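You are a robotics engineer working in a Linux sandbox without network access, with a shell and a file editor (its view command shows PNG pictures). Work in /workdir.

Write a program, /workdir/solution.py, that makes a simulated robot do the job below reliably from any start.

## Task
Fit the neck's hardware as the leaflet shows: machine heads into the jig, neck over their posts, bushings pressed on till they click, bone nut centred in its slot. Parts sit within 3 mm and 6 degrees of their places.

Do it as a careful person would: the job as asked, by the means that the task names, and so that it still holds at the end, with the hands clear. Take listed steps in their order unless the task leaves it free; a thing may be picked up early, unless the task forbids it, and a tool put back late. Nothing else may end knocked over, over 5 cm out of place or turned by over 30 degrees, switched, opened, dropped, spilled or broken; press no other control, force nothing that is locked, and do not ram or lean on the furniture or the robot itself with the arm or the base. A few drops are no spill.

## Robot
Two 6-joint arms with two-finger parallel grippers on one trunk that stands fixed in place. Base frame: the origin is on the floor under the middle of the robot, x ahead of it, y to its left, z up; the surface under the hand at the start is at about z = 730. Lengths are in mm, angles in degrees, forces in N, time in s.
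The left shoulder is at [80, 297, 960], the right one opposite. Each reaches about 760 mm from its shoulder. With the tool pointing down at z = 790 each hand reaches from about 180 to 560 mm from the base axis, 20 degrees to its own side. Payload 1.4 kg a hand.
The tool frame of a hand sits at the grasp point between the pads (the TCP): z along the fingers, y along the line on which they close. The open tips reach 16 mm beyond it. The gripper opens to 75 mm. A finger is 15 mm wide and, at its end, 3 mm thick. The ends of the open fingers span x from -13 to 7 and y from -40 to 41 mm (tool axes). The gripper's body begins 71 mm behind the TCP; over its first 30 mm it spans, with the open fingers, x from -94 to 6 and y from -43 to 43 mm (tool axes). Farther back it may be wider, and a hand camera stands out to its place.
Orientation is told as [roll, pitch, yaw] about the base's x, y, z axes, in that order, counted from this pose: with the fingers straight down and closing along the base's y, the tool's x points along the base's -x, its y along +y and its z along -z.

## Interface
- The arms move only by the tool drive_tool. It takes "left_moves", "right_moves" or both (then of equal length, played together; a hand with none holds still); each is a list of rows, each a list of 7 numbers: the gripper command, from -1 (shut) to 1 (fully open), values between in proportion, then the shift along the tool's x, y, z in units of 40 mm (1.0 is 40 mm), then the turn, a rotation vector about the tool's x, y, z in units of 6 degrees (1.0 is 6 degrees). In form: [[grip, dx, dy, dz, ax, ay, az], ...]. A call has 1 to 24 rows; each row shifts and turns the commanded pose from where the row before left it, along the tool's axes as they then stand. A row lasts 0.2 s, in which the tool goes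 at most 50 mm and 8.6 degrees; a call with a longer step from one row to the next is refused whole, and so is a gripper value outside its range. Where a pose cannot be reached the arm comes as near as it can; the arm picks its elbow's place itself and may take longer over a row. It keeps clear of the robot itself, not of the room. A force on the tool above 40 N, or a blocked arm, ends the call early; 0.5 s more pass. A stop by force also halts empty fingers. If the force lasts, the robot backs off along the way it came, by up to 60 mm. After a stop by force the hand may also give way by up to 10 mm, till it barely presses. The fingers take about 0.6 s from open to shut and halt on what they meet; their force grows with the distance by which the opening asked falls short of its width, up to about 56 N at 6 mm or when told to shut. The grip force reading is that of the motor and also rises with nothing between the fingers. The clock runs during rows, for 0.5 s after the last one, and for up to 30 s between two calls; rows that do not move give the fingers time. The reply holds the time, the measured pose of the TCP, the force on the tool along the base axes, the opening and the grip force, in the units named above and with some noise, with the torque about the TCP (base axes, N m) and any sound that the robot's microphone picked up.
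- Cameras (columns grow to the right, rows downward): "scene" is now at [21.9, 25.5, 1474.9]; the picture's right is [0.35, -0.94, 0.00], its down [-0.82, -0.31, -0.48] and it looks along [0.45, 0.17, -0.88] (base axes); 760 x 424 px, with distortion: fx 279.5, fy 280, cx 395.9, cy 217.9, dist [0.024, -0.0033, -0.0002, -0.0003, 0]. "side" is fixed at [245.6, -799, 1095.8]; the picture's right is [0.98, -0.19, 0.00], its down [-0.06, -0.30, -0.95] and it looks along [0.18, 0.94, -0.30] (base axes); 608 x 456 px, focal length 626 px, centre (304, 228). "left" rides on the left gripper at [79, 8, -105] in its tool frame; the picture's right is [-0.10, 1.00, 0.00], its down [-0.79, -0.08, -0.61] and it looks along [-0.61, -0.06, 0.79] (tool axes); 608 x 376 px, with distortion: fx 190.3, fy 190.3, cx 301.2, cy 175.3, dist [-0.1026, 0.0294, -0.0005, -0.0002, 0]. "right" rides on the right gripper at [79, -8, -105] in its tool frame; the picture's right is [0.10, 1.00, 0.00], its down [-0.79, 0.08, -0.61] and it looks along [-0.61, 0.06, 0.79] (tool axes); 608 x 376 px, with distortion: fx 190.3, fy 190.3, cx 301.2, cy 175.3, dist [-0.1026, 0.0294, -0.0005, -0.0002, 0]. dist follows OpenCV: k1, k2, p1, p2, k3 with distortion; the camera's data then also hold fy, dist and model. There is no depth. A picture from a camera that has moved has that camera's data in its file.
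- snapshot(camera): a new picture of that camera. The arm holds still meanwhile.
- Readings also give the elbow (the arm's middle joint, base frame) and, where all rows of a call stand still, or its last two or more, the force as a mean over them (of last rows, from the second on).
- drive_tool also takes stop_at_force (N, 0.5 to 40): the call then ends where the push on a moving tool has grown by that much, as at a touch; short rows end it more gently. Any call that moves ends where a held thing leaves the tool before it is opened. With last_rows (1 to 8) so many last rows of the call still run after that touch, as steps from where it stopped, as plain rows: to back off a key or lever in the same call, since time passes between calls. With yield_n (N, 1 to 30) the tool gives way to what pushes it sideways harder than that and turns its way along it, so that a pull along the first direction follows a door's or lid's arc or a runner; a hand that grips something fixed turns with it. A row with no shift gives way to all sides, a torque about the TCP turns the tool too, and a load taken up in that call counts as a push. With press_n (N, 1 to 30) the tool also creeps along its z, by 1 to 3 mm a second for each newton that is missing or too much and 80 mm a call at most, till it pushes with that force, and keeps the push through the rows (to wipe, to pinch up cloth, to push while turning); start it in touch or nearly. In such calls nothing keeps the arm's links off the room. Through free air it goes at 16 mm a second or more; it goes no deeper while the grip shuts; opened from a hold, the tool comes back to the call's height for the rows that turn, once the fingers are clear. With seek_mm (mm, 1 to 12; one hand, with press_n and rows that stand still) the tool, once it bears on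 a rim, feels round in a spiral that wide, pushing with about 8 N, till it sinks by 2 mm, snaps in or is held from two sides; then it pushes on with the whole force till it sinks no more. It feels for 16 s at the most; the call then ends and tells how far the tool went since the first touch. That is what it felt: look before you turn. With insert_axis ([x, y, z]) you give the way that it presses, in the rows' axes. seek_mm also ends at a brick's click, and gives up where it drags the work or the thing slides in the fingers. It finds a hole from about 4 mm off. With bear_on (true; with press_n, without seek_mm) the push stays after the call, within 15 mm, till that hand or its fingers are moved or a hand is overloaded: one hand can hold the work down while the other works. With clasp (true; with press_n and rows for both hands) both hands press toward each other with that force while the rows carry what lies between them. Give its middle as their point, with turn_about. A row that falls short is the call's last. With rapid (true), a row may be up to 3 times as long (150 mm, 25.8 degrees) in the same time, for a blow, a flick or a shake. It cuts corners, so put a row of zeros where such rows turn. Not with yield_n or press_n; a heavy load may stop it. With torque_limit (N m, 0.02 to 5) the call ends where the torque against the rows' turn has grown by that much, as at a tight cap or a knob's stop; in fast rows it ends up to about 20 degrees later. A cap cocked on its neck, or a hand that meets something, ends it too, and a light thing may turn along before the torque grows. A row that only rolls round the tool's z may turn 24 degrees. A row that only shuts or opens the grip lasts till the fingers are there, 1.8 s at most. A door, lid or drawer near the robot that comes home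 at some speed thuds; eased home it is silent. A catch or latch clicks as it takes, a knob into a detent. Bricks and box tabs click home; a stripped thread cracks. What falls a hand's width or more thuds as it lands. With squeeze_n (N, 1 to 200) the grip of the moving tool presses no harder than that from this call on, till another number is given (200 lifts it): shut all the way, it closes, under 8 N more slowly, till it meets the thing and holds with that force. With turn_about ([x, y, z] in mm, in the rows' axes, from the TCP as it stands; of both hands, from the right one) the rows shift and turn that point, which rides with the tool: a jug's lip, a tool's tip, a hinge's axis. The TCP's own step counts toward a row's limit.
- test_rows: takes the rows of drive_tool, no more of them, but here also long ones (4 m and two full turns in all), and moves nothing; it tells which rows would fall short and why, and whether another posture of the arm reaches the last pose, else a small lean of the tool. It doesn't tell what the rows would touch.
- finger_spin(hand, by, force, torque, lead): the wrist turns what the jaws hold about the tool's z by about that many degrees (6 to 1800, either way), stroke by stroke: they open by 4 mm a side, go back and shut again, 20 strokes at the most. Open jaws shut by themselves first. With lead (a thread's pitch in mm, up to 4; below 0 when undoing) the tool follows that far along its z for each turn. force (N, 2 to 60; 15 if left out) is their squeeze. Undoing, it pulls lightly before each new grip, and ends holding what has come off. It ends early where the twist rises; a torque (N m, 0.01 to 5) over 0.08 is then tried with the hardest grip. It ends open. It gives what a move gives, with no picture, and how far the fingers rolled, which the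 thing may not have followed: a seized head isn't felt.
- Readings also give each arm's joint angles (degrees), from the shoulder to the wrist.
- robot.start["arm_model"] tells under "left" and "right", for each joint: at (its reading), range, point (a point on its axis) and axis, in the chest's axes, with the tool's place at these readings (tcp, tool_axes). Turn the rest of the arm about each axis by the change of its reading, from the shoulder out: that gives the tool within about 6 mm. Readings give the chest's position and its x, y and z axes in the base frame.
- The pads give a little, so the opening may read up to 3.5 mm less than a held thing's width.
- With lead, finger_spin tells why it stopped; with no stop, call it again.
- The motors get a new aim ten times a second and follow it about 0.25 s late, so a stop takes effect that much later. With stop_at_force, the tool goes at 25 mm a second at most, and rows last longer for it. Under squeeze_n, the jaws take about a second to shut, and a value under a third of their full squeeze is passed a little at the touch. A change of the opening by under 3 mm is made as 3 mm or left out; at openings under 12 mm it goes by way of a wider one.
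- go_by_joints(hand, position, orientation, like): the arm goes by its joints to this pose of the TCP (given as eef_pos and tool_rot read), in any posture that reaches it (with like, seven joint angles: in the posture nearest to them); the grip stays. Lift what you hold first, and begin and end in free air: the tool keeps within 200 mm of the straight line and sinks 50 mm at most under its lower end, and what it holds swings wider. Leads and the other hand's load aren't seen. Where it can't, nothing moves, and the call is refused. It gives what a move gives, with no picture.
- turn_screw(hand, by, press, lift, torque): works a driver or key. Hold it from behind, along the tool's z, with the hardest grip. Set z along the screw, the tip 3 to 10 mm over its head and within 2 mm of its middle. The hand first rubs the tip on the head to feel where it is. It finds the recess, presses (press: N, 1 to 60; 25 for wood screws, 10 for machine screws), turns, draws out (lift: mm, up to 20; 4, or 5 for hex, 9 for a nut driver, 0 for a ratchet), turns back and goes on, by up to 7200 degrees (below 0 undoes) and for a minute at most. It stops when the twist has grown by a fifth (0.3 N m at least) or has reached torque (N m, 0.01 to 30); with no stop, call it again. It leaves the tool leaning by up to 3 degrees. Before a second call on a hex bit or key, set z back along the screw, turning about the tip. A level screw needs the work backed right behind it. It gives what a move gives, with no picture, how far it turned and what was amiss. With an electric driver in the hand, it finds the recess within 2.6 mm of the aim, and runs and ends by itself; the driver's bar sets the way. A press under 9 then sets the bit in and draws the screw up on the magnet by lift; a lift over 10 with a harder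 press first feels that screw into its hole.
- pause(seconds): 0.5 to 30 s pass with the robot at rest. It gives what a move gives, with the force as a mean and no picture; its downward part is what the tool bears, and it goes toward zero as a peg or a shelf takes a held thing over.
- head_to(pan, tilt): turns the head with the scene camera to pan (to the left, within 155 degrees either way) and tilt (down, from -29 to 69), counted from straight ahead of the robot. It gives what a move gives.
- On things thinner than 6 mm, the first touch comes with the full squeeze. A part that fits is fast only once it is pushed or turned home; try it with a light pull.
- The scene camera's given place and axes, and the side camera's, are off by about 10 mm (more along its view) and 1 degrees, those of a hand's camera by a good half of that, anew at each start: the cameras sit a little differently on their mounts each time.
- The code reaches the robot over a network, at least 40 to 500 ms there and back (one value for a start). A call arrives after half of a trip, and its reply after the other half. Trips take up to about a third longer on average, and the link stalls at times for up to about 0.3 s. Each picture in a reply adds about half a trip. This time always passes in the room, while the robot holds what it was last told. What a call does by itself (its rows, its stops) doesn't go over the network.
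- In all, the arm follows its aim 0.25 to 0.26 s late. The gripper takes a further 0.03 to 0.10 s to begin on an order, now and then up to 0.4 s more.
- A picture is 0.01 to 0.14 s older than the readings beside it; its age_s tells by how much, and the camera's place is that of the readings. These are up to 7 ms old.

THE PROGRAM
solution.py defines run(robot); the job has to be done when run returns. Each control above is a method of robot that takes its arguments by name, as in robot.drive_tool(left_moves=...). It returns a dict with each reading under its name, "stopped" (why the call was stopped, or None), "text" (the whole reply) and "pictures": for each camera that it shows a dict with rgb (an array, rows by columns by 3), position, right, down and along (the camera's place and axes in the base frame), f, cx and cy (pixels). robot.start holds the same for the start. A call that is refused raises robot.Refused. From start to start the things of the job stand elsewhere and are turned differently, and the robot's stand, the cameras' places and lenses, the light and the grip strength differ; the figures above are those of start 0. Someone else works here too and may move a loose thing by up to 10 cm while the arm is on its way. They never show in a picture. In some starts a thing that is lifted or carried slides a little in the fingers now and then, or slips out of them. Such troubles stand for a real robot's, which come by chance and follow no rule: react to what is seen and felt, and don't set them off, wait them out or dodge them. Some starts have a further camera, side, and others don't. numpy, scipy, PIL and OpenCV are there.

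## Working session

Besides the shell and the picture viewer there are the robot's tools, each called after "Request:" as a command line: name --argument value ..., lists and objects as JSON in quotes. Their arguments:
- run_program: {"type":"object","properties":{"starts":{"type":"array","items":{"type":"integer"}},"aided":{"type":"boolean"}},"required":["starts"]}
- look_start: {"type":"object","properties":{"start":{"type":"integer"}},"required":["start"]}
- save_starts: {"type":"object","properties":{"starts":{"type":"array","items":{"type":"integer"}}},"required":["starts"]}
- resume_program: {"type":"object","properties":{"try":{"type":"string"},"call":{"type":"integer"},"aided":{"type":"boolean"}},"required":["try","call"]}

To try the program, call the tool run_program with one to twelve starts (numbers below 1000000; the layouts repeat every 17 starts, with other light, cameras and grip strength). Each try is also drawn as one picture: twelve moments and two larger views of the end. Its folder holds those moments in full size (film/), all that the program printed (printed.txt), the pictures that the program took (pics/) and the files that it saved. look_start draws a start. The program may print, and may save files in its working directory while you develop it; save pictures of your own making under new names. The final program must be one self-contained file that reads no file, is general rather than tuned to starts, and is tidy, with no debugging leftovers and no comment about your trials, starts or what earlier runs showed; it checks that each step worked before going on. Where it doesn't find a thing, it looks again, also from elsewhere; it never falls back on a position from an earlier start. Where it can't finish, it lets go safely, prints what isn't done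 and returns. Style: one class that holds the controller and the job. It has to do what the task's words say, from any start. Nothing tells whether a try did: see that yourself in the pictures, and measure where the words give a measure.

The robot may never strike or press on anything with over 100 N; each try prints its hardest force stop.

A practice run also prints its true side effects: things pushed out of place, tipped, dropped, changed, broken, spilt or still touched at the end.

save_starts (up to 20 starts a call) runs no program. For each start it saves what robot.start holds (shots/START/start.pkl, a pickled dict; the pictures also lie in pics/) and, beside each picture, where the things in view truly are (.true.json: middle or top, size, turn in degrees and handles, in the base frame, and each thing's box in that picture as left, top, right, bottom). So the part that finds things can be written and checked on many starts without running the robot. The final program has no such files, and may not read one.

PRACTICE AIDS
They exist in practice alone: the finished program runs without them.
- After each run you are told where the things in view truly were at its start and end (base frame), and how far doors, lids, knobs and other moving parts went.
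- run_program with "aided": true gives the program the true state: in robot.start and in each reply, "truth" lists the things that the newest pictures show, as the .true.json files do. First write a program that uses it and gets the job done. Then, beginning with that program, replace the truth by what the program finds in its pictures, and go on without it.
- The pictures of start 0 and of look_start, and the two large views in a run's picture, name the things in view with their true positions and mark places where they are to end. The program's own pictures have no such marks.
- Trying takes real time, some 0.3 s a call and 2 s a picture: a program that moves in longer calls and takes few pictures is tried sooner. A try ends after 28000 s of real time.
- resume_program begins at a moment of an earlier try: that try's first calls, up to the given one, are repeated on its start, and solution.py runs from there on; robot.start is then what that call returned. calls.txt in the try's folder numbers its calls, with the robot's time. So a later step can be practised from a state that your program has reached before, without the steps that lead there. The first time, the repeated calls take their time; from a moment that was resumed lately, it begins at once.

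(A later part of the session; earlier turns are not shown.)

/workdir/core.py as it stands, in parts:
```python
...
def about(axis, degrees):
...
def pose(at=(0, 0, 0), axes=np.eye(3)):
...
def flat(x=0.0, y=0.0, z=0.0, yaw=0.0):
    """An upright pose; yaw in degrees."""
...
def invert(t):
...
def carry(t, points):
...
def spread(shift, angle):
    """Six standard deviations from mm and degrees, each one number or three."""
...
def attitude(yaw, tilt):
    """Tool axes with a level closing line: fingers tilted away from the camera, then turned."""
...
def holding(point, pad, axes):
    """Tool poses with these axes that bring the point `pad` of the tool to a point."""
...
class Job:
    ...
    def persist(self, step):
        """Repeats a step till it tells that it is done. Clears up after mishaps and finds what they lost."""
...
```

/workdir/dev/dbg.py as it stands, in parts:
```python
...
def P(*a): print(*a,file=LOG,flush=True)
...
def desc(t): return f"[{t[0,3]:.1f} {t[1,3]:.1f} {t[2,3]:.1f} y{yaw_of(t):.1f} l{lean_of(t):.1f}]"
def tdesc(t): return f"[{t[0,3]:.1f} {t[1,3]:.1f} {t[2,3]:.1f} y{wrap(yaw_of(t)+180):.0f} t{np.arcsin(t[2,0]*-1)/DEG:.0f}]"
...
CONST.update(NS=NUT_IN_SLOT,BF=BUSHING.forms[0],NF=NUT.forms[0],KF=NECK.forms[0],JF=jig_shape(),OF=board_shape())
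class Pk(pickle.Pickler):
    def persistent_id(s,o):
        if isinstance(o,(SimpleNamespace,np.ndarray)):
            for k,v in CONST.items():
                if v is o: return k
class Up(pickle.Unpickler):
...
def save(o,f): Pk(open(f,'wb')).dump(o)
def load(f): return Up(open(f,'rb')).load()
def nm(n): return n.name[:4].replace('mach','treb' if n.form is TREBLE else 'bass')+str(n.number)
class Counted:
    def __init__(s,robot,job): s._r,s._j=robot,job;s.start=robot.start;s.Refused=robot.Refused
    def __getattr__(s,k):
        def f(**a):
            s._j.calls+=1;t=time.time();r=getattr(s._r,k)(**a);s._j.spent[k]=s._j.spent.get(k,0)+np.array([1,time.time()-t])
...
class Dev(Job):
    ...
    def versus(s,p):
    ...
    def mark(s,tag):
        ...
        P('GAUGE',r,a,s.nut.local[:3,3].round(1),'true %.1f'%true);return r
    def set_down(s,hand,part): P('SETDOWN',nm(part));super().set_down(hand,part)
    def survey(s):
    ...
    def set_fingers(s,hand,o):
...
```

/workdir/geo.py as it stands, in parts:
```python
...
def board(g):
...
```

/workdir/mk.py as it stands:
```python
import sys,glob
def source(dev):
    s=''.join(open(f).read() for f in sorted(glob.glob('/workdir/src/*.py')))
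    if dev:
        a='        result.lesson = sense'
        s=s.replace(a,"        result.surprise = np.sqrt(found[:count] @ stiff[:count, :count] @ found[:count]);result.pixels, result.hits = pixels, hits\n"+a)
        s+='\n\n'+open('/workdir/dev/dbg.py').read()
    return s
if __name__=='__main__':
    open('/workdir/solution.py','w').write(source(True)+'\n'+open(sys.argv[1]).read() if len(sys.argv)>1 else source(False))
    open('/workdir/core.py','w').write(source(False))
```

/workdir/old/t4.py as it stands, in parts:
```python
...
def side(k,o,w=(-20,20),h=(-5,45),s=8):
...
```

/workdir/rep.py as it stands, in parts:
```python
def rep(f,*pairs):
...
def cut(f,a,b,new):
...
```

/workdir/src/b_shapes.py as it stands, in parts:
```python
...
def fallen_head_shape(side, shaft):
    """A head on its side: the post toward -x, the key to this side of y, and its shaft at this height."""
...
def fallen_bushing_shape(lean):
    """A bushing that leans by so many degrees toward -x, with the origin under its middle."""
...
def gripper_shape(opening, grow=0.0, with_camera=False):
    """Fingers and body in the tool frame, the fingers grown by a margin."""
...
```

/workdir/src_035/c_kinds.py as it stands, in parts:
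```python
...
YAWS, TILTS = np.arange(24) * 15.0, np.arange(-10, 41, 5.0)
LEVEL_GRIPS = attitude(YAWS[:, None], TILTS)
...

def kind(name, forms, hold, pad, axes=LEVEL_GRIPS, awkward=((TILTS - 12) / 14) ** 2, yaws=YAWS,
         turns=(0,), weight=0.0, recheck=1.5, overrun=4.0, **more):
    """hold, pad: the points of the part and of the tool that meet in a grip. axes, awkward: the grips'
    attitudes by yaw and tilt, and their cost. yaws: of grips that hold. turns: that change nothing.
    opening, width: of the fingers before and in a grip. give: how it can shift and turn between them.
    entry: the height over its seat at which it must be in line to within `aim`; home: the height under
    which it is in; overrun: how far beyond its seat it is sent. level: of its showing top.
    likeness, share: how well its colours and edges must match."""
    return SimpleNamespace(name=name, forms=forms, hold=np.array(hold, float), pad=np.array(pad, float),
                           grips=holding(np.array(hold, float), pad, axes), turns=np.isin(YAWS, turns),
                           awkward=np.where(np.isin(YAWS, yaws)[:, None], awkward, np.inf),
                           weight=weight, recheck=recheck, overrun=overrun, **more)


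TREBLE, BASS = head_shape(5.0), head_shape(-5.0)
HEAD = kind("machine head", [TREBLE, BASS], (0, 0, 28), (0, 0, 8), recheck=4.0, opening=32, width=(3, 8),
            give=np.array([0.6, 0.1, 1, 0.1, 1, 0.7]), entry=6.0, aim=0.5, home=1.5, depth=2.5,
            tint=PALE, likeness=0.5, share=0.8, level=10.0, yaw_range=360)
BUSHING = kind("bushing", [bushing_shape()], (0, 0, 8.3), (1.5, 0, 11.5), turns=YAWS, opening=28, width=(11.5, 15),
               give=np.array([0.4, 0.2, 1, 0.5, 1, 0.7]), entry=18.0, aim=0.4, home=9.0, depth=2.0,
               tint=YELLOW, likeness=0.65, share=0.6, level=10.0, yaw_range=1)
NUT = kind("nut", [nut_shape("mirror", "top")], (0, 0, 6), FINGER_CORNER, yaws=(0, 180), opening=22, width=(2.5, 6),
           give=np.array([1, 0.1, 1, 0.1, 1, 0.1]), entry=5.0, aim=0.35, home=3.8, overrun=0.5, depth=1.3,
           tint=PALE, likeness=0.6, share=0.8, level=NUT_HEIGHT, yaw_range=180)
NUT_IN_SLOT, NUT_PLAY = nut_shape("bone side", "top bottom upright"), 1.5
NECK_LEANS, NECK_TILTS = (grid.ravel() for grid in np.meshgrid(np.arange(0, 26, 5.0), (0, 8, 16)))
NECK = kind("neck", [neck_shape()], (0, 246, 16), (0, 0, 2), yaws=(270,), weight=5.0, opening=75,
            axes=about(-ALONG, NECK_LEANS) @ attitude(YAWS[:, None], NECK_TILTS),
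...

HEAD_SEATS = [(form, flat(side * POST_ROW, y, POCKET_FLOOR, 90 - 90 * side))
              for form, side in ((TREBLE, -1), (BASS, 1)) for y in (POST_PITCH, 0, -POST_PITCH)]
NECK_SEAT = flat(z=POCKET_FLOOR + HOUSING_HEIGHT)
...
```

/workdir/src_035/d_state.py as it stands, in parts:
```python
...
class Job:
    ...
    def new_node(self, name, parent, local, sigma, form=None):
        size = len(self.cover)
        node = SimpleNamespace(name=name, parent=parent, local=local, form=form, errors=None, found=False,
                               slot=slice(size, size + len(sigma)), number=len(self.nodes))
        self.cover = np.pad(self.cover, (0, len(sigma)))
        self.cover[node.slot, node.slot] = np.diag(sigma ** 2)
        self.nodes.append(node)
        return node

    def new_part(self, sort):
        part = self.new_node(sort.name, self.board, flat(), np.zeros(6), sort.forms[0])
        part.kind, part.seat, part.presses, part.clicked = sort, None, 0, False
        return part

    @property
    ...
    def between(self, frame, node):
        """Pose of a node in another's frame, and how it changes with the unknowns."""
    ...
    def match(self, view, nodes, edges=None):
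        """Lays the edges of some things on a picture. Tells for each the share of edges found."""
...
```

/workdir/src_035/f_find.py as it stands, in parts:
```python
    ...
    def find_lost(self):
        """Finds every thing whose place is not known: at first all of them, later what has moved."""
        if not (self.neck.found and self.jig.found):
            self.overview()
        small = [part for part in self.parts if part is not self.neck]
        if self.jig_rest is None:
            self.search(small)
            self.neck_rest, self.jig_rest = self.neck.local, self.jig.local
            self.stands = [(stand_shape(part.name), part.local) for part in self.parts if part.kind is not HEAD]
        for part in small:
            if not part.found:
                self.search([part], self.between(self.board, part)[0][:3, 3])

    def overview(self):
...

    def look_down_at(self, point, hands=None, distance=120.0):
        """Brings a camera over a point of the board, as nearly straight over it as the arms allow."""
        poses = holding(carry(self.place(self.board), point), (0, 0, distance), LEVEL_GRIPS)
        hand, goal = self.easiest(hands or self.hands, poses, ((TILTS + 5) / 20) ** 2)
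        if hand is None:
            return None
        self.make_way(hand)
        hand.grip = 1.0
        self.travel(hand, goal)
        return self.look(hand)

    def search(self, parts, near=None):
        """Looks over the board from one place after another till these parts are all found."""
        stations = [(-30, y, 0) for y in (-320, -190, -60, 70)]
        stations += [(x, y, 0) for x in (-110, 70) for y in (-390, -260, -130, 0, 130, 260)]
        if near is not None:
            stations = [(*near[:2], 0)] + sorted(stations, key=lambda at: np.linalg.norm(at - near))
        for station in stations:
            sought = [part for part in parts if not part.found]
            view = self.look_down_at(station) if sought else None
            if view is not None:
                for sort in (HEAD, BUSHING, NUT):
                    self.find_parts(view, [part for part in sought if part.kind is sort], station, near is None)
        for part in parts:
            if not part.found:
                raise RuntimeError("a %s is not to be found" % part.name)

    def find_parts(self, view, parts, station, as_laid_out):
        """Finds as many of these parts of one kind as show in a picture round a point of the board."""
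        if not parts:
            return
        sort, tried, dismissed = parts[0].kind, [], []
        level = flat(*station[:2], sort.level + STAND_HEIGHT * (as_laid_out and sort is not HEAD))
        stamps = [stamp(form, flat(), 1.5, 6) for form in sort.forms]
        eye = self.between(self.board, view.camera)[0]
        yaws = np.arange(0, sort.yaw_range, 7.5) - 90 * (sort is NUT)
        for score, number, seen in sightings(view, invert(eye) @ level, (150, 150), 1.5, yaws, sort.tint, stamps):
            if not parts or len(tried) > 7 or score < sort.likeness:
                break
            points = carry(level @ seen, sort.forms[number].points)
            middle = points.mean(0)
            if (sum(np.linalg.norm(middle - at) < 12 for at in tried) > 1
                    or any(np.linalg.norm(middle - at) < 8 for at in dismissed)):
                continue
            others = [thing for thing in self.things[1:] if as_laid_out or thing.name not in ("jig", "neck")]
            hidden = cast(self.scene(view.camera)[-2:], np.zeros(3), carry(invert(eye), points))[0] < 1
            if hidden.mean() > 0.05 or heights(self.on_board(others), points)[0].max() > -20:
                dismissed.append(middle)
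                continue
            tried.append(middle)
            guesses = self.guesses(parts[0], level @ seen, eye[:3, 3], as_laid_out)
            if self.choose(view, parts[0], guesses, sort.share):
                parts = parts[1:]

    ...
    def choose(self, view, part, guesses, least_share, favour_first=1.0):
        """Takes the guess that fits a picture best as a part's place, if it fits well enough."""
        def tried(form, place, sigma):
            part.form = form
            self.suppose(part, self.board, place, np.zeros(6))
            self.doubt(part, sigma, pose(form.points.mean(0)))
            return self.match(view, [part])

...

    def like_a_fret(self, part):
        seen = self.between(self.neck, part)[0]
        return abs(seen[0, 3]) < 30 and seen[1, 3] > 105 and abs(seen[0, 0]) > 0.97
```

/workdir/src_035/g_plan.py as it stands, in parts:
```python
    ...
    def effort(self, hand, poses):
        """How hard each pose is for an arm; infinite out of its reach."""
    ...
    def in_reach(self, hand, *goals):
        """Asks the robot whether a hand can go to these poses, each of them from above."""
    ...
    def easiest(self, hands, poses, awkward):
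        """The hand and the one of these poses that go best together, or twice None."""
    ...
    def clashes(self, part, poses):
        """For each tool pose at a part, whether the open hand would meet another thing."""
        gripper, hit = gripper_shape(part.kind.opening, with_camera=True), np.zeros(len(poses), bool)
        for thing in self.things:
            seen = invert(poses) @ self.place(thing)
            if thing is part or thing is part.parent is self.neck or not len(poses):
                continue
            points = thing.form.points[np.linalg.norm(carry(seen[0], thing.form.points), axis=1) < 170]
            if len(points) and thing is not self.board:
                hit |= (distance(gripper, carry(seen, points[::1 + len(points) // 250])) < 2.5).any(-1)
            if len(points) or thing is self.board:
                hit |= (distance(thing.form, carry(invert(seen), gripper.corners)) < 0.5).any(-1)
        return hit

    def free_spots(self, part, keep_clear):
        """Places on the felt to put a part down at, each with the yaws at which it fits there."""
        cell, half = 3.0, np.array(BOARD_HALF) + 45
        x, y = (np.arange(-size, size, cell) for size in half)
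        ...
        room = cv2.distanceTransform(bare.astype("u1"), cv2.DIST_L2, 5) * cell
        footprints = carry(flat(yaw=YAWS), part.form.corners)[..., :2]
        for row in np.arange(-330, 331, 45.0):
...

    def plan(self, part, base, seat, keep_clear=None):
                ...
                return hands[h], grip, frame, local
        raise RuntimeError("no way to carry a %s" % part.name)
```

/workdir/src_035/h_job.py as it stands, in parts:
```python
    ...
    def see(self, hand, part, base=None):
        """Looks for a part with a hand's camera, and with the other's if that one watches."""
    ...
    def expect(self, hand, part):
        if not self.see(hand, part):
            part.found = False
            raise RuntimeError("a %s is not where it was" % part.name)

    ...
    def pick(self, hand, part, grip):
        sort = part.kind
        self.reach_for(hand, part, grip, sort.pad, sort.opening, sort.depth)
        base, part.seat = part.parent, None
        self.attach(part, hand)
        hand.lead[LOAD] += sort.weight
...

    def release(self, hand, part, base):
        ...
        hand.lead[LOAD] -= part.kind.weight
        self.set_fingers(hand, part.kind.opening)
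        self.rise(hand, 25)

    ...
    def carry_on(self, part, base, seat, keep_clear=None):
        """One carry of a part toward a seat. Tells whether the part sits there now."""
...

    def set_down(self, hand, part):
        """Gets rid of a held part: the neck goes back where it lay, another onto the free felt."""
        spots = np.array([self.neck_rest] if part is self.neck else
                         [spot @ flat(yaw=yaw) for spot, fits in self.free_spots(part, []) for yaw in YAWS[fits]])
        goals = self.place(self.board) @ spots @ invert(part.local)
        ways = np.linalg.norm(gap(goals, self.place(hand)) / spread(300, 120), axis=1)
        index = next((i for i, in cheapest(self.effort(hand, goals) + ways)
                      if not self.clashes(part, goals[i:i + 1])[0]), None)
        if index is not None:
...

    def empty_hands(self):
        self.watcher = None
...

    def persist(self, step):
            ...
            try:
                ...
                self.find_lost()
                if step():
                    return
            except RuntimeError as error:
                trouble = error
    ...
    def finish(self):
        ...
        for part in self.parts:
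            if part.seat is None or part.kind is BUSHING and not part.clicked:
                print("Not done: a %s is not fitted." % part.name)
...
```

View /workdir/v/a.png

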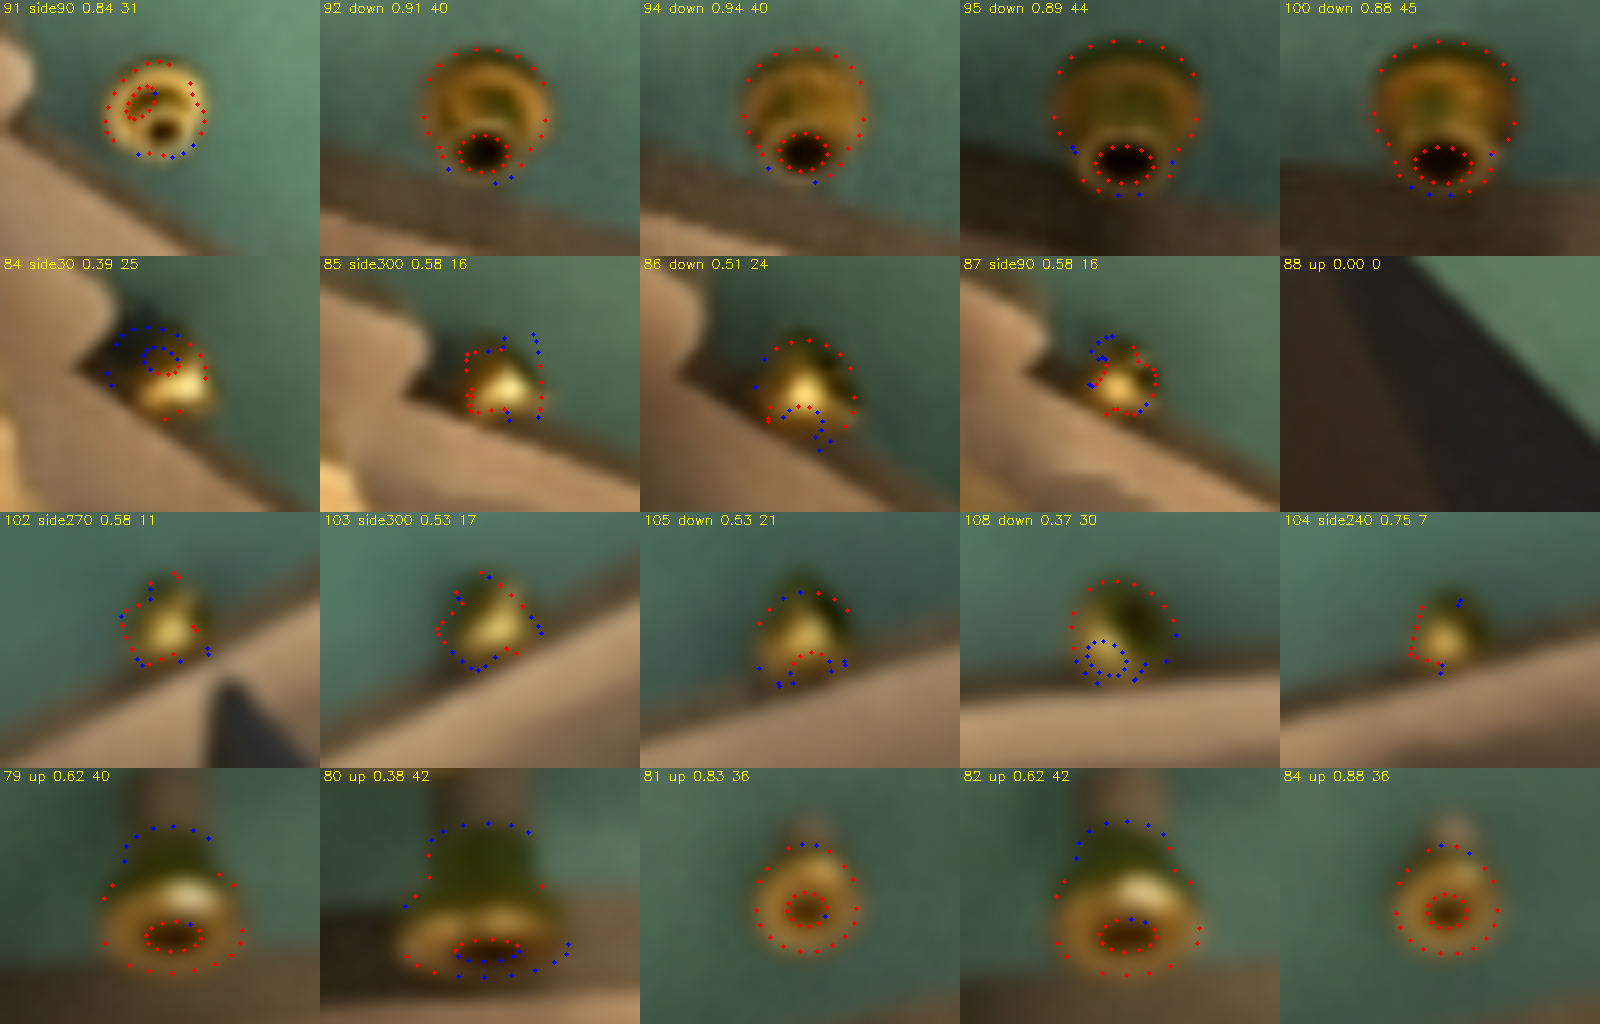

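```bash
cd /workdir && cat > /tmp/e3.py <<'E'
import sys;sys.path.insert(0,'/workdir')
from rep import *
cut('c_kinds.py','def kind(','TREBLE, BASS =','''def kind(name, forms, hold, pad, axes=LEVEL_GRIPS, awkward=((TILTS - 12) / 14) ** 2, yaws=YAWS,
         turns=(0,), weight=0.0, recheck=1.5, overrun=4.0, tip=0.0, **more):
    """hold, pad: the points of the part and of the tool that meet in a grip. axes, awkward: the grips'
    attitudes by yaw and tilt, and their cost. yaws: of grips that hold. turns: that change nothing.
    opening, width: of the fingers before and in a grip. give: how it can shift and turn between them.
    entry: the height over its seat at which it must be in line to within `aim`; home: the height under
    which it is in; overrun: how far beyond its seat it is sent. level: of its showing top.
    likeness, share: how well its colours and edges must match. tip: the turn that rights a fallen part."""
    sort = SimpleNamespace(name=name, forms=forms, hold=np.array(hold, float), pad=np.array(pad, float), tip=tip,
                           grips=holding(np.array(hold, float), pad, axes), turns=np.isin(YAWS, turns),
                           awkward=np.where(np.isin(YAWS, yaws)[:, None], awkward, np.inf),
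                           weight=weight, recheck=recheck, overrun=overrun, **more)
    for form in forms:
        form.kind = sort
    return sort


def fallen(sort, forms, hold, pad, tip, headings=(0,), **more):
    """A kind of part as it lies after a fall, its top toward -x. Its tipping grips are tilted far to one side."""
    yaws, tilts = np.array([(heading + 90 - 90 * way, 5 + way * tilt)
                            for heading in headings for way in (1, -1) for tilt in (tip - 40, tip / 2)]).T
    shared = {key: getattr(sort, key) for key in ("opening", "width", "give", "depth", "tint", "likeness", "share")}
    return kind(sort.name, forms, hold, pad, turns=(), tip=tip, yaw_range=360, **{**shared, **more},
                tipping=holding(np.array(hold, float), pad, attitude(yaws, tilts)))


''')
rep('c_kinds.py',('''
HEAD_SEATS =''','''HEAD_ON_SIDE = fallen(HEAD, [fallen_head_shape(side, shaft) for side in (-1, 1) for shaft in (7.5, 14)],
                      (-27, 0, 10), (0, 0, 12), 60, yaws=(0, 180), level=15.0)
BUSHING_ON_SIDE = fallen(BUSHING, [fallen_bushing_shape(80)], (-1.5, 0, 7), (0, 0, 13.5), 60,
                         yaws=(0, 90, 180, 270), width=(7.5, 15), level=8.0)
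BUSHING_ON_TOP = fallen(BUSHING, [fallen_bushing_shape(180)], (0, 0, 9), (0, 0, 14), 75, YAWS, width=(7.5, 15))

HEAD_SEATS ='''))
rep('d_state.py',('''        part.kind, part.seat, part.presses, part.clicked = sort, None, 0, False
''','''        part.kind, part.seat, part.presses, part.clicked = sort, None, 0, False
        part.opening, part.faint = sort.opening, False
'''))
rep('f_find.py',('''                self.search([part], self.between(self.board, part)[0][:3, 3])
''','''                sort, last = part.kind, self.between(self.board, part)[0][:3, 3]
                self.search([part], last)
                if part.name == BUSHING.name:
                    self.see_how_it_lies(part)
                part.faint = part.kind is sort and np.linalg.norm(part.local[:3, 3] - last) < 3   # it never moved
'''),
('''    def look_down_at(self, point, hands=None, distance=120.0):
        """Brings a camera over a point of the board, as nearly straight over it as the arms allow."""''',
'''    def look_down_at(self, point, hands=None, distance=120.0, tilt=-5.0):
        """Brings a camera over a point of the board, with the hand as near to this tilt as the arms allow."""'''),
('((TILTS + 5) / 20) ** 2','((TILTS - tilt) / 20) ** 2'),
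('''            sought = [part for part in parts if not part.found]
            view = self.look_down_at(station) if sought else None
            if view is not None:
                for sort in (HEAD, BUSHING, NUT):
                    self.find_parts(view, [part for part in sought if part.kind is sort], station, near is None)
''','''            view = None if all(part.found for part in parts) else self.look_down_at(station)
            if view is not None:
                for sort in (HEAD, BUSHING, NUT) + (() if near is None else (HEAD_ON_SIDE, BUSHING_ON_SIDE)):
                    self.find_parts(view, sort, parts, station, near is None)
'''),
('''    def find_parts(self, view, parts, station, as_laid_out):
        """Finds as many of these parts of one kind as show in a picture round a point of the board."""
        if not parts:
            return
        sort, tried, dismissed = parts[0].kind, [], []
''','''    def find_parts(self, view, sort, parts, station, as_laid_out):
        """Finds as many of these parts as show as one kind in a picture round a point of the board."""
        parts, tried, dismissed = [part for part in parts if part.name == sort.name and not part.found], [], []
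        if not parts:
            return
'''),
('''            guesses = self.guesses(parts[0],''','''            parts[0].kind, parts[0].form = sort, sort.forms[number]
            guesses = self.guesses(parts[0],'''),
('''            part.form = form
''','''            part.kind, part.form = form.kind, form
'''),
('''    def like_a_fret''','''    def see_how_it_lies(self, bushing):
        """Tells from near and aslant whether a strayed bushing stands, is upside down, or lies on its side."""
        place = flat(*bushing.local[:3, 3])
        guesses = [(sort.forms[0], place, spread((2, 2, 0.2), (0.2, 0.2, 0))) for sort in (BUSHING, BUSHING_ON_TOP)]
        guesses += [(BUSHING_ON_SIDE.forms[0], place @ flat(yaw=yaw), spread((2, 2, 0.2), (0.2, 0.2, 10)))
                    for yaw in YAWS[::2]]
        view = self.look_down_at(place[:3, 3], distance=85.0, tilt=10.0)
        if view is None or not self.choose(view, bushing, guesses, 0.5):
            raise RuntimeError("a bushing is not to be made out")

    def like_a_fret'''))
rep('g_plan.py',('gripper_shape(part.kind.opening, with_camera=True)','gripper_shape(part.opening, with_camera=True)'),
('''    def free_spots(self, part, keep_clear):''','''    def free_spots(self, part, keep_clear, tipped=np.eye(4)):'''),
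('carry(flat(yaw=YAWS), part.form.corners)','carry(flat(yaw=YAWS) @ tipped, part.form.corners)'),
('''        raise RuntimeError("no way to carry''','''        part.opening = min(sort.opening, sort.width[1] + 5)   # it may be hemmed in
        raise RuntimeError("no way to carry'''))
rep('h_job.py',('''        if not self.see(hand, part):
            part.found = False''','''        if not (self.see(hand, part) or part.faint):
            part.found = False'''),
('sort.pad, sort.opening, sort.depth)','sort.pad, part.opening, sort.depth)'),
('''        base, part.seat = part.parent, None
''','''        base, part.seat, part.faint = part.parent, None, False
'''),
('self.set_fingers(hand, part.kind.opening)','self.set_fingers(hand, part.opening)'),
('''    def set_down(self, hand, part):
        """Gets rid of a held part: the neck goes back where it lay, another onto the free felt."""
        spots = np.array([self.neck_rest] if part is self.neck else
                         [spot @ flat(yaw=yaw) for spot, fits in self.free_spots(part, []) for yaw in YAWS[fits]])
''','''    def set_down(self, hand, part, tipped=np.eye(4)):
        """Gets rid of a held part: the neck goes back where it lay, another onto the free felt, tipped if asked."""
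        spots = np.array([self.neck_rest] if part is self.neck else
                         [spot @ flat(yaw=yaw) @ tipped for spot, fits in self.free_spots(part, [], tipped)
                          for yaw in YAWS[fits]])
'''),
('''self.effort(hand, goals) + ways)
                      if not self.clashes(part, goals[i:i + 1])[0]), None)''','''self.effort(hand, goals) + ways, len(goals))
                      if not self.clashes(part, goals[i:i + 1])[0] and self.in_reach(hand, goals[i])), None)'''),
('''    def empty_hands(self):''','''    def stand_up(self, part):
        """Tips a fallen part toward upright by tilting the hand, or first takes it to where there is room for that."""
        poses = self.place(part) @ part.kind.tipping
        hand, goal = self.easiest(self.hands, poses, np.where(self.clashes(part, poses), np.inf, 0))
        if hand is None:
            self.carry_on(part, self.board, flat())
        else:
            grip = invert(self.place(part)) @ goal
            tipped = pose(axes=about(grip[:3, 1], -part.kind.tip * np.sign(grip[2, 0])))
            self.pick(hand, part, grip)
            self.set_down(hand, part, flat(z=-carry(tipped, part.form.corners)[:, 2].min()) @ tipped)
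        part.found = False

    def empty_hands(self):'''),
('''                if step():
                    return
''','''                toppled = [part for part in self.parts if part.kind.tip]
                if toppled:
                    self.stand_up(toppled[0])
                elif step():
                    return
'''),
('if part.seat is None or part.kind is BUSHING and not part.clicked','if part.seat is None or part.kind is BUSHING and not part.clicked'))
rep('d_state.py',('''errors=None, found=False,
                               slot=slice(size, size + len(sigma)), number=len(self.nodes))''','''errors=None, found=False,
                               faint=False, slot=slice(size, size + len(sigma)), number=len(self.nodes))'''),
('''        part.kind, part.seat, part.presses, part.clicked = sort, None, 0, False
        part.opening, part.faint = sort.opening, False
''','''        part.kind, part.opening, part.seat, part.presses, part.clicked = sort, sort.opening, None, 0, False
'''))
rep('dev/dbg.py',("class Pk(","CONST.update(HS=HEAD_ON_SIDE,BS=BUSHING_ON_SIDE,BT=BUSHING_ON_TOP,BSF=BUSHING_ON_SIDE.forms[0],BTF=BUSHING_ON_TOP.forms[0],**{'HS%d'%i:f for i,f in enumerate(HEAD_ON_SIDE.forms)})\nclass Pk("),
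("def load(f): return Up(open(f,'rb')).load()","""def load(f):
    d=Up(open(f,'rb')).load()
    for n in d['state']['nodes']:
        if not hasattr(n,'faint'): n.faint=False
        if hasattr(n,'kind') and not hasattr(n,'opening'): n.opening=n.kind.opening
    return d"""),
("+str(n.number)","+str(n.number)+{id(HEAD_ON_SIDE):'/side',id(BUSHING_ON_SIDE):'/side',id(BUSHING_ON_TOP):'/top'}.get(id(getattr(n,'kind',0)),'')"),
("def set_down(s,hand,part): P('SETDOWN',nm(part));super().set_down(hand,part)","""def set_down(s,hand,part,*a): P('SETDOWN',nm(part),tdesc(s.place(hand)));super().set_down(hand,part,*a);P('   set down',tdesc(s.place(hand)))
    def stand_up(s,part): s.mark('stand');P('STANDUP',nm(part),desc(part.local),s.versus(part));super().stand_up(part)"""))
E
python /tmp/e3.py && grep -n "number" src/*.py | head; grep -h "MARK" runs/037_start101/log.txt | sed -n 8,12p; grep -h "MARK trouble" runs/035_start{0,9,13,5,6,10,11,12,2}/log.txt | tail -30 | tr '\n' ';'
```

```text
src/a_geom.py:89:    """Six standard deviations from mm and degrees, each one number or three."""
src/c_image.py:167:        for number, (colours, corner) in enumerate(stamps):
src/c_image.py:173:                found.append((score[tuple(peak)], number, place))
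src/d_state.py:41:                               faint=False, slot=slice(size, size + len(sigma)), number=len(self.nodes))
src/f_find.py:108:        for score, number, seen in sightings(view, invert(eye) @ level, (150, 150), 1.5, yaws, sort.tint, stamps):
src/f_find.py:111:            points = carry(level @ seen, sort.forms[number].points)
src/f_find.py:122:            parts[0].kind, parts[0].form = sort, sort.forms[number]
MARK carry call=170 t=372.0
MARK carry call=201 t=439.6
MARK carry call=233 t=499.8
MARK press call=257 t=560.2
MARK carry call=265 t=577.0
MARK trouble call=242 t=451.3;MARK trouble call=126 t=263.0;MARK trouble call=170 t=360.7;MARK trouble call=365 t=752.6;MARK trouble call=412 t=848.1;MARK trouble call=419 t=865.1;MARK trouble call=419 t=865.1;MARK trouble call=419 t=865.1;MARK trouble call=419 t=865.1;MARK trouble call=419 t=865.1;MARK trouble call=419 t=865.1;MARK trouble call=419 t=865.1;MARK trouble call=419 t=865.1;MARK trouble call=419 t=865.1;MARK trouble call=419 t=865.1;MARK trouble call=419 t=865.1;MARK trouble call=72 t=147.1;MARK trouble call=174 t=329.8;MARK trouble call=340 t=638.9;MARK trouble call=348 t=649.3;MARK trouble call=348 t=649.3;MARK trouble call=348 t=649.3;MARK trouble call=348 t=649.3;MARK trouble call=348 t=649.3;MARK trouble call=348 t=649.3;MARK trouble call=348 t=649.3;MARK trouble call=348 t=649.3;MARK trouble call=348 t=649.3;MARK trouble call=348 t=649.3;MARK trouble call=348 t=649.3;
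```

```bash
cd /workdir && cat > dev/r1.py <<'E'
import glob
CAND={546.0:'035_start0/im/c270.pkl',416.6:'035_start9/im/c213.pkl',364.0:'035_start13/im/c189.pkl',451.3:'035_start11/im/c242.pkl'}
MAXSEARCH=8
MAXTROUBLE=5
_run=run
def run(robot):
    global RESUME
    RESUME=CAND[min(CAND,key=lambda t:abs(t-robot.start['time_s']))];_run(robot)
def script(j):
    j.troubles=j.searches=0
    j.persist(j.fit_head);P('FINISHED')
E
python mk.py dev/r1.py
```

```text
(no output)
```

Request:
resume_program --try "035_start13" --call 189 --aided true

```text
start 13: the program ran to its end; ended at 553 s after 87 calls; force stops 0; side effects: none; picture: runs/038_start13/film.png
truly, at the start (base frame, mm): maple guitar neck middle [376.0, 97.0, 765.0], turned -90.0 degrees; treble machine head middle [470.0, 27.0, 757.0], turned -86.0 degrees; treble machine head middle [470.0, -24.0, 757.0], turned -95.0 degrees; treble machine head middle [470.0, -79.0, 757.0], turned -88.0 degrees; bass machine head middle [470.0, -130.0, 757.0], turned -86.0 degrees; bass machine head middle [473.0, -196.0, 757.0], turned -128.0 degrees; bass machine head middle [394.0, -270.0, 757.0], turned 144.0 degrees; bone string nut middle [473.0, 220.0, 752.0], turned -90.0 degrees; brass bushing middle [452.0, 162.0, 752.0], turned 90.0 degrees; brass bushing middle [452.0, 122.0, 752.0], turned 90.0 degrees; brass bushing middle [452.0, 82.0, 752.0], turned 90.0 degrees; brass bushing middle [494.0, 162.0, 752.0], turned 90.0 degrees; brass bushing middle [494.0, 122.0, 752.0], turned 90.0 degrees; brass bushing middle [494.0, 82.0, 752.0], turned 90.0 degrees; green job board middle [494.0, 100.0, 741.0], turned -90.0 degrees; headstock jig middle [590.0, 106.0, 758.0],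 turned -90.0 degrees
truly, at the end (base frame, mm): maple guitar neck middle [376.0, 97.0, 765.0], turned -90.0 degrees; treble machine head middle [553.0, -108.0, 772.0], turned -89.0 degrees; treble machine head middle [553.0, -183.0, 772.0], turned -89.0 degrees; treble machine head middle [553.0, -145.0, 772.0], turned -90.0 degrees; bass machine head middle [627.0, -108.0, 772.0], turned -90.0 degrees; bass machine head middle [627.0, -145.0, 772.0], turned -90.0 degrees; bass machine head middle [627.0, -182.0, 772.0], turned -91.0 degrees; bone string nut middle [473.0, 220.0, 752.0], turned -90.0 degrees; brass bushing middle [452.0, 162.0, 752.0], turned 90.0 degrees; brass bushing middle [452.0, 122.0, 752.0], turned 90.0 degrees; brass bushing middle [452.0, 82.0, 752.0], turned 90.0 degrees; brass bushing middle [494.0, 162.0, 752.0], turned 90.0 degrees; brass bushing middle [494.0, 122.0, 752.0], turned 90.0 degrees; brass bushing middle [494.0, 82.0, 752.0], turned 90.0 degrees; white power plug middle [632.0, -414.0, 736.0], turned 91.0 degrees; red patch plug middle [714.0, -402.0, 737.0], turned 96.0 degrees
```

```bash
cd /workdir && d=$(ls -dt runs/* | head -1); echo $d; grep -v "match\|moved\|VIEW" $d/log.txt | cut -c1-190 | head -70
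```

```text
runs/038_start13
   release bass10 on boar5 [-8.8 -324.8 65.4 y-78.7 l11.0] w 0.0
    fingers 32 -> 31.8
SEARCH [  -8.85 -324.79   65.37]
   choose bass10 False [-69.8 -327.4 0.0 y7.5 l0.0] 
   choose bass10 False [-69.6 -323.9 0.0 y0.0 l0.0] 
   choose bass10 False [-28.9 -327.9 0.0 y-165.0 l0.0] 
   choose bass10 False [-30.1 -326.4 0.0 y-157.5 l0.0] 
   choose bass10 False [108.3 -282.1 19.3 y-98.4 l20.0] 
   choose bass10 False [-40.6 -328.5 7.1 y-66.0 l20.0] 
   choose bass10 False [-38.5 -327.9 0.0 y-82.5 l0.0] 
   choose bass10/side True [-32.5 -327.3 -0.0 y6.5 l0.0] err [32.6 18.5  7.5] true bass [445.0, -246.0, 750.0] y-84.0 l90
MARK stand call=195 t=373.4
STANDUP bass10/side [-32.5 -327.3 -0.0 y6.5 l0.0] err [32.6 18.5  7.5] true bass [445.0, -246.0, 750.0] y-84.0 l90
      bass10/side True [-32.3 -327.2 0.2 y6.8 l0.1] err [32.8 18.7  7.7] true bass [445.0, -246.0, 750.0] y-84.0 l90
      bass10/side False [-32.3 -327.2 0.2 y6.8 l0.1] err [32.8 18.7  7.7] true bass [445.0, -246.0, 750.0] y-84.0 l90
      bass10/side False [-32.3 -327.2 0.2 y6.8 l0.1] err [32.8 18.7  7.7] true bass [445.0, -246.0, 750.0] y-84.0 l90
SEARCH [ -32.33 -327.24    0.21]
   choose bass10 False [-26.6 -328.1 0.0 y-165.0 l0.0] 
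   choose bass10 False [-67.6 -324.9 0.0 y0.0 l0.0] 
   choose bass10 False [-26.6 -330.4 0.0 y-172.5 l0.0] 
   choose bass10 False [-69.5 -326.7 0.0 y7.5 l0.0] 
   choose bass10 False [-39.9 -328.7 7.1 y-66.0 l20.0] 
   choose bass10 False [-37.9 -329.0 6.1 y-73.5 l20.0] 
   choose bass10/side True [-32.4 -327.4 -0.0 y7.0 l0.0] err [32.7 18.5  7.5] true bass [445.0, -246.0, 750.0] y-84.0 l90
MARK stand call=203 t=396.9
STANDUP bass10/side [-32.4 -327.4 -0.0 y7.0 l0.0] err [32.7 18.5  7.5] true bass [445.0, -246.0, 750.0] y-84.0 l90
      bass10/side True [-32.3 -327.2 0.1 y7.3 l0.0] err [32.8 18.9  7.6] true bass [445.0, -246.0, 750.0] y-84.0 l90
      bass10/side False [-32.3 -327.2 0.1 y7.3 l0.0] err [32.8 18.9  7.6] true bass [445.0, -246.0, 750.0] y-84.0 l90
      bass10/side False [-32.3 -327.2 0.1 y7.3 l0.0] err [32.8 18.9  7.6] true bass [445.0, -246.0, 750.0] y-84.0 l90
    trim 1.2 -> [-0.01  0.66] yaw -0.02 1 kicks [1.4 1.2 1.2 1.4 1.4 1.2]
   in hand bass10/side [0.86 0.31 0.31]
    fingers 0 -> 4.4
SETDOWN bass10/side [423.7 -225.1 781.5 y7 t25]
   release bass10/side on boar5 [-30.1 -330.2 -0.4 y-75.1 l60.1] w 4.4
    fingers 32 -> 32.6
   set down [456.5 -226.8 800.0 y-75 t-35]
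SEARCH [ -30.13 -330.24   -0.26]
   choose bass10 True [-27.0 -340.7 -0.0 y-158.2 l0.0] err [0.5 0.2 0.5] true bass [451.0, -245.0, 757.0] y112.0 l0
MARK carry call=227 t=452.1
PLAN bass10 [460.0 -234.8 739.6 y-158.1 l0.0] right from [459.2 -233.6 775.5 y-53 t10] to boar5 [466.5 -180.4 775.5 y75 t10] cpu 3.3
      bass10 True [-27.1 -340.8 -0.0 y-158.2 l0.0] err [0.3 0.2 0.5] true bass [451.0, -245.0, 757.0] y112.0 l0
      bass10 True [-27.1 -340.7 -0.0 y-158.2 l0.0] err [0.3 0.2 0.5] true bass [451.0, -245.0, 757.0] y112.0 l0
    trim 0.5 -> [-0.2  -0.49] yaw -0.03 0 kicks [1.4 1.2 1.2 1.4 1.4 1.2]
   in hand bass10 [-0.38 -0.09 -0.56]
    fingers 0 -> 4.8
      bass10 True [-28.5 -341.0 17.8 y-158.4 l0.5] err [-0.1  0.2 -0.6] true bass [450.0, -245.0, 776.0] y112.0 l0
      bass10 True [-20.4 -287.9 23.9 y-30.3 l0.3] err [-0.6 -0.6  0.5] true bass [487.0, -197.0, 781.0] y-120.0 l1
   release bass10 on boar5 [-19.5 -285.5 -0.3 y-30.1 l0.3] w 4.8
    fingers 32 -> 31.8
CARRIED bass10 False
MARK carry call=245 t=497.0
PLAN bass10 [467.2 -179.6 739.6 y-30.0 l0.0] right from [464.0 -178.7 774.8 y-15 t25] to jig6 [600.6 -174.8 789.7 y15 t25] cpu 0.7
      bass10 True [-19.8 -285.0 0.0 y-29.1 l0.0] err [0.2 0.4 0.5] true bass [487.0, -195.0, 757.0] y-120.0 l0
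      bass10 True [-19.8 -285.0 0.0 y-29.2 l0.0] err [0.2 0.5 0.5] true bass [487.0, -195.0, 757.0] y-120.0 l0
    trim 0.9 -> [-0.41 -0.3 ] yaw 0.27 1 kicks [1.4 1.2 1.2 1.5 1.4 1.2]
   in hand bass10 [ 1.33 -0.71  1.  ]
    fingers 0 -> 4.4
      bass10 True [-20.5 -284.6 20.7 y-29.2 l0.9] err [-0.8 -0.2  0.4] true bass [487.0, -194.0, 778.0] y-120.0 l0
      bass10 True [115.3 -278.5 43.1 y0.8 l0.2] err [-0.7 -0.4  0.6] true bass [626.0, -180.0, 800.0] y-90.0 l1
      bass10 True [116.9 -279.0 25.3 y0.6 l0.4] err [-0.2  0.1  0.9] true bass [627.0, -181.0, 782.0] y-90.0 l1
    trim 2.3 -> [ 0.12 -0.14] yaw -0.04 5 kicks [0.9 1.2 1.2 1.4 1.4 1.2]
      bass10 True [119.2 -279.3 28.2 y0.2 l1.2] err [-0.2 -0.3 -0. ] true bass [629.0, -181.0, 786.0] y-91.0 l1
    trim 0.5 -> [-0.02 -0.36] yaw 0.12 0 kicks [0.9 1.2 1.2 1.4 1.4 1.2]
   release bass10 on jig6 [21.1 -36.4 15.1 y0.2 l0.6] w 4.4
    fingers 32 -> 31.4
      bass10 True [117.5 -279.8 15.1 y0.3 l1.7] err [-0.   0.2  1. ] true bass [627.0, -182.0, 772.0] y-91.0 l0
CARRIED bass10 True
FINISHED
MARK end call=276 t=553.0
cpu 43.642076697 {'drive_tool': array([ 50.  , 156.24]), 'test_rows': array([ 8.  , 18.76]), 'snapshot': array([20.  , 16.59]), 'pause': array([ 9.  , 10.35])}
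```

Request:
resume_program --try "035_start9" --call 213 --aided true

```text
start 9: the program ran to its end; ended at 527 s after 53 calls; force stops 0; side effects: none; picture: runs/039_start9/film.png
truly, at the start (base frame, mm): maple guitar neck middle [276.0, 97.0, 765.0], turned -90.0 degrees; treble machine head middle [370.0, 27.0, 757.0], turned -86.0 degrees; treble machine head middle [370.0, -24.0, 757.0], turned -95.0 degrees; treble machine head middle [370.0, -79.0, 757.0], turned -88.0 degrees; bass machine head middle [375.0, -135.0, 757.0], turned 138.0 degrees; bass machine head middle [280.0, -285.0, 753.0], turned 172.0 degrees; bass machine head middle [357.0, -235.0, 757.0], turned -74.0 degrees; bone string nut middle [373.0, 220.0, 752.0], turned -90.0 degrees; brass bushing middle [352.0, 162.0, 752.0], turned 90.0 degrees; brass bushing middle [352.0, 122.0, 752.0], turned 90.0 degrees; brass bushing middle [352.0, 82.0, 752.0], turned 90.0 degrees; brass bushing middle [394.0, 162.0, 752.0], turned 90.0 degrees; brass bushing middle [394.0, 122.0, 752.0], turned 90.0 degrees; brass bushing middle [394.0, 82.0, 752.0], turned 90.0 degrees; green job board middle [394.0, 100.0, 741.0], turned -90.0 degrees; headstock jig middle [490.0, 106.0, 758.0], turned -90.0 degrees
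truly, at the end (base frame, mm): maple guitar neck middle [276.0, 97.0, 765.0], turned -90.0 degrees; treble machine head middle [454.0, -182.0, 772.0], turned -90.0 degrees; treble machine head middle [453.0, -145.0, 772.0], turned -90.0 degrees; treble machine head middle [453.0, -108.0, 772.0], turned -90.0 degrees; bass machine head middle [527.0, -183.0, 772.0], turned -90.0 degrees; bass machine head middle [527.0, -145.0, 772.0], turned -89.0 degrees; bass machine head middle [527.0, -108.0, 772.0], turned -91.0 degrees; bone string nut middle [373.0, 220.0, 752.0], turned -90.0 degrees; brass bushing middle [352.0, 162.0, 752.0], turned 90.0 degrees; brass bushing middle [352.0, 122.0, 752.0], turned 90.0 degrees; brass bushing middle [352.0, 82.0, 752.0], turned 90.0 degrees; brass bushing middle [394.0, 162.0, 752.0], turned 90.0 degrees; brass bushing middle [394.0, 122.0, 752.0], turned 90.0 degrees; brass bushing middle [394.0, 82.0, 752.0], turned 90.0 degrees; white power plug middle [532.0, -414.0, 736.0], turned 91.0 degrees; red patch plug middle [614.0, -402.0, 737.0], turned 96.0 degrees
```

Request:
resume_program --try "035_start0" --call 270 --aided true

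```text
start 0: the program ran to its end; ended at 708 s after 71 calls; force stops 0; side effects: none; picture: runs/040_start0/film.png
truly, at the start (base frame, mm): maple guitar neck middle [276.0, 147.0, 765.0], turned -90.0 degrees; treble machine head middle [370.0, 77.0, 757.0], turned -86.0 degrees; treble machine head middle [370.0, 26.0, 757.0], turned -95.0 degrees; treble machine head middle [302.0, -215.0, 757.0], turned -4.0 degrees; bass machine head middle [370.0, -80.0, 757.0], turned -86.0 degrees; bass machine head middle [363.0, -249.0, 750.0], turned 171.0 degrees; bass machine head middle [370.0, -187.0, 757.0], turned -88.0 degrees; bone string nut middle [373.0, 270.0, 752.0], turned -90.0 degrees; brass bushing middle [352.0, 212.0, 752.0], turned 90.0 degrees; brass bushing middle [352.0, 172.0, 752.0], turned 90.0 degrees; brass bushing middle [352.0, 132.0, 752.0], turned 90.0 degrees; brass bushing middle [394.0, 212.0, 752.0], turned 90.0 degrees; brass bushing middle [394.0, 172.0, 752.0], turned 90.0 degrees; brass bushing middle [394.0, 132.0, 752.0], turned 90.0 degrees; green job board middle [394.0, 150.0, 741.0], turned -90.0 degrees; headstock jig middle [490.0, 156.0, 758.0], turned -90.0 degrees
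truly, at the end (base frame, mm): maple guitar neck middle [276.0, 147.0, 765.0], turned -90.0 degrees; treble machine head middle [451.0, -58.0, 771.0], turned -90.0 degrees; treble machine head middle [454.0, -96.0, 772.0], turned -89.0 degrees; treble machine head middle [453.0, -133.0, 772.0], turned -90.0 degrees; bass machine head middle [356.0, -39.0, 757.0], turned 52.0 degrees; bass machine head middle [527.0, -95.0, 772.0], turned -91.0 degrees; bass machine head middle [527.0, -58.0, 772.0], turned -90.0 degrees; bone string nut middle [373.0, 270.0, 752.0], turned -90.0 degrees; brass bushing middle [352.0, 212.0, 752.0], turned 90.0 degrees; brass bushing middle [352.0, 172.0, 752.0], turned 90.0 degrees; brass bushing middle [352.0, 132.0, 752.0], turned 90.0 degrees; brass bushing middle [394.0, 212.0, 752.0], turned 90.0 degrees; brass bushing middle [394.0, 172.0, 752.0], turned 90.0 degrees; brass bushing middle [394.0, 132.0, 752.0], turned 90.0 degrees; headstock jig middle [490.0, 156.0, 758.0], turned -90.0 degrees; white power plug middle [532.0, -364.0, 736.0], turned 91.0 degrees
```

```bash
cd /workdir && for d in runs/039* runs/040*; do echo $d; grep -E "choose.*True|STANDUP|SETDOWN|set down|PLAN|TROUBLE|SEARCH|FINISHED|GAVE|CRASH|/side False|match bass1./side" $d/log.txt | grep -v "match" | cut -c1-150 | head -40; done; grep -A4 "^VIEW" runs/038*/log.txt | grep "VIEW\|match bass10/side" | head -12
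```

```text
runs/039_start9
SEARCH [  42.91 -248.4    64.79]
   choose bass11/side True [17.9 -233.7 0.0 y20.9 l0.0] err [-25.5  15.2 -14.5] true treb [453.0, -145.0, 772.0] y-90.0 l0
STANDUP bass11/side [17.9 -233.7 0.0 y20.9 l0.0] err [-25.5  15.2 -14.5] true treb [453.0, -145.0, 772.0] y-90.0 l0
SETDOWN bass11/side [376.3 -129.8 784.5 y20 t26]
   set down [367.8 -172.4 799.5 y-31 t-34]
SEARCH [ -19.74 -284.57   -0.26]
   choose bass11 True [-12.4 -289.4 0.0 y-115.6 l0.0] err [-0.1  0.   0.5] true bass [373.0, -203.0, 757.0] y155.0 l0
PLAN bass11 [371.9 -175.7 740.7 y-115.6 l0.0] right from [371.1 -174.5 776.6 y-56 t10] to jig6 [500.9 -167.7 791.5 y60 t10] cpu 0.8
FINISHED
runs/040_start0
SEARCH [  99.85 -241.81   64.9 ]
   choose bass12/side True [27.4 -237.4 -0.0 y-73.1 l0.0] err [-29.9  -7.3 -14.5] true treb [454.0, -96.0, 772.0] y-89.0 l0
STANDUP bass12/side [27.4 -237.4 -0.0 y-73.1 l0.0] err [-29.9  -7.3 -14.5] true treb [454.0, -96.0, 772.0] y-89.0 l0
STANDUP bass12/side [27.4 -237.4 -0.0 y-73.1 l0.0] err [-29.9  -7.3 -14.5] true treb [454.0, -96.0, 772.0] y-89.0 l0
SETDOWN bass12/side [413.9 -47.2 779.2 y107 t-25]
   set down [376.3 -34.7 807.3 y46 t36]
SEARCH [ -18.93 -192.22   -0.26]
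   choose bass12 True [-27.3 -200.9 -0.0 y141.9 l0.0] err [-0.6 -0.4  0.5] true bass [356.0, -39.0, 757.0] y52.0 l0
PLAN bass11 [366.3 -221.5 735.3 y-101.6 l17.6] right from [372.9 -228.4 769.9 y-26 t-7] to boar5 [374.6 -128.2 775.0 y46 t10] cpu 3.5
PLAN bass11 [376.8 -125.3 739.2 y-29.4 l0.0] right from [374.7 -125.4 774.9 y1 t15] to jig6 [510.3 -85.1 789.7 y31 t15] cpu 1.0
FINISHED
VIEW 47 right t=373.4 call=195 cpu=0 [479.2 -219.1 861.0 y-0 t-0]
VIEW 48 right t=385.8 call=198 cpu=9 [422.6 -226.3 812.8 y7 t25]
    match bass10/side [0.72] [142.] surp 2.4 [ 0.29  0.06  0.45 -0.11  0.02  0.4 ]
VIEW 49 right t=389.7 call=200 cpu=10 [432.5 -222.9 780.0 y7 t28]
    match bass10/side [0.33] [155.] surp 1.8 [ 0.12  0.06  0.34 -0.1   0.03  0.1 ]
    match bass10/side [0.55] [152.] surp 0.7 [ 2.49  0.36  0.02 -0.01 -0.    0.53]
VIEW 50 right t=396.9 call=203 cpu=12 [453.9 -220.0 861.2 y0 t-0]
VIEW 51 right t=410.9 call=207 cpu=20 [422.7 -227.8 813.4 y7 t25]
    match bass10/side [0.66] [141.] surp 1.8 [ 0.2   0.25  0.29 -0.08  0.01  0.33]
VIEW 52 right t=414.3 call=209 cpu=21 [433.9 -222.7 779.7 y7 t28]
    match bass10/side [0.37] [156.] surp 1.5 [ 0.1   0.08  0.27 -0.09  0.02  0.08]
    match bass10/side [0.51] [154.] surp 0.6 [ 2.07  0.69  0.02 -0.02 -0.    0.98]
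```

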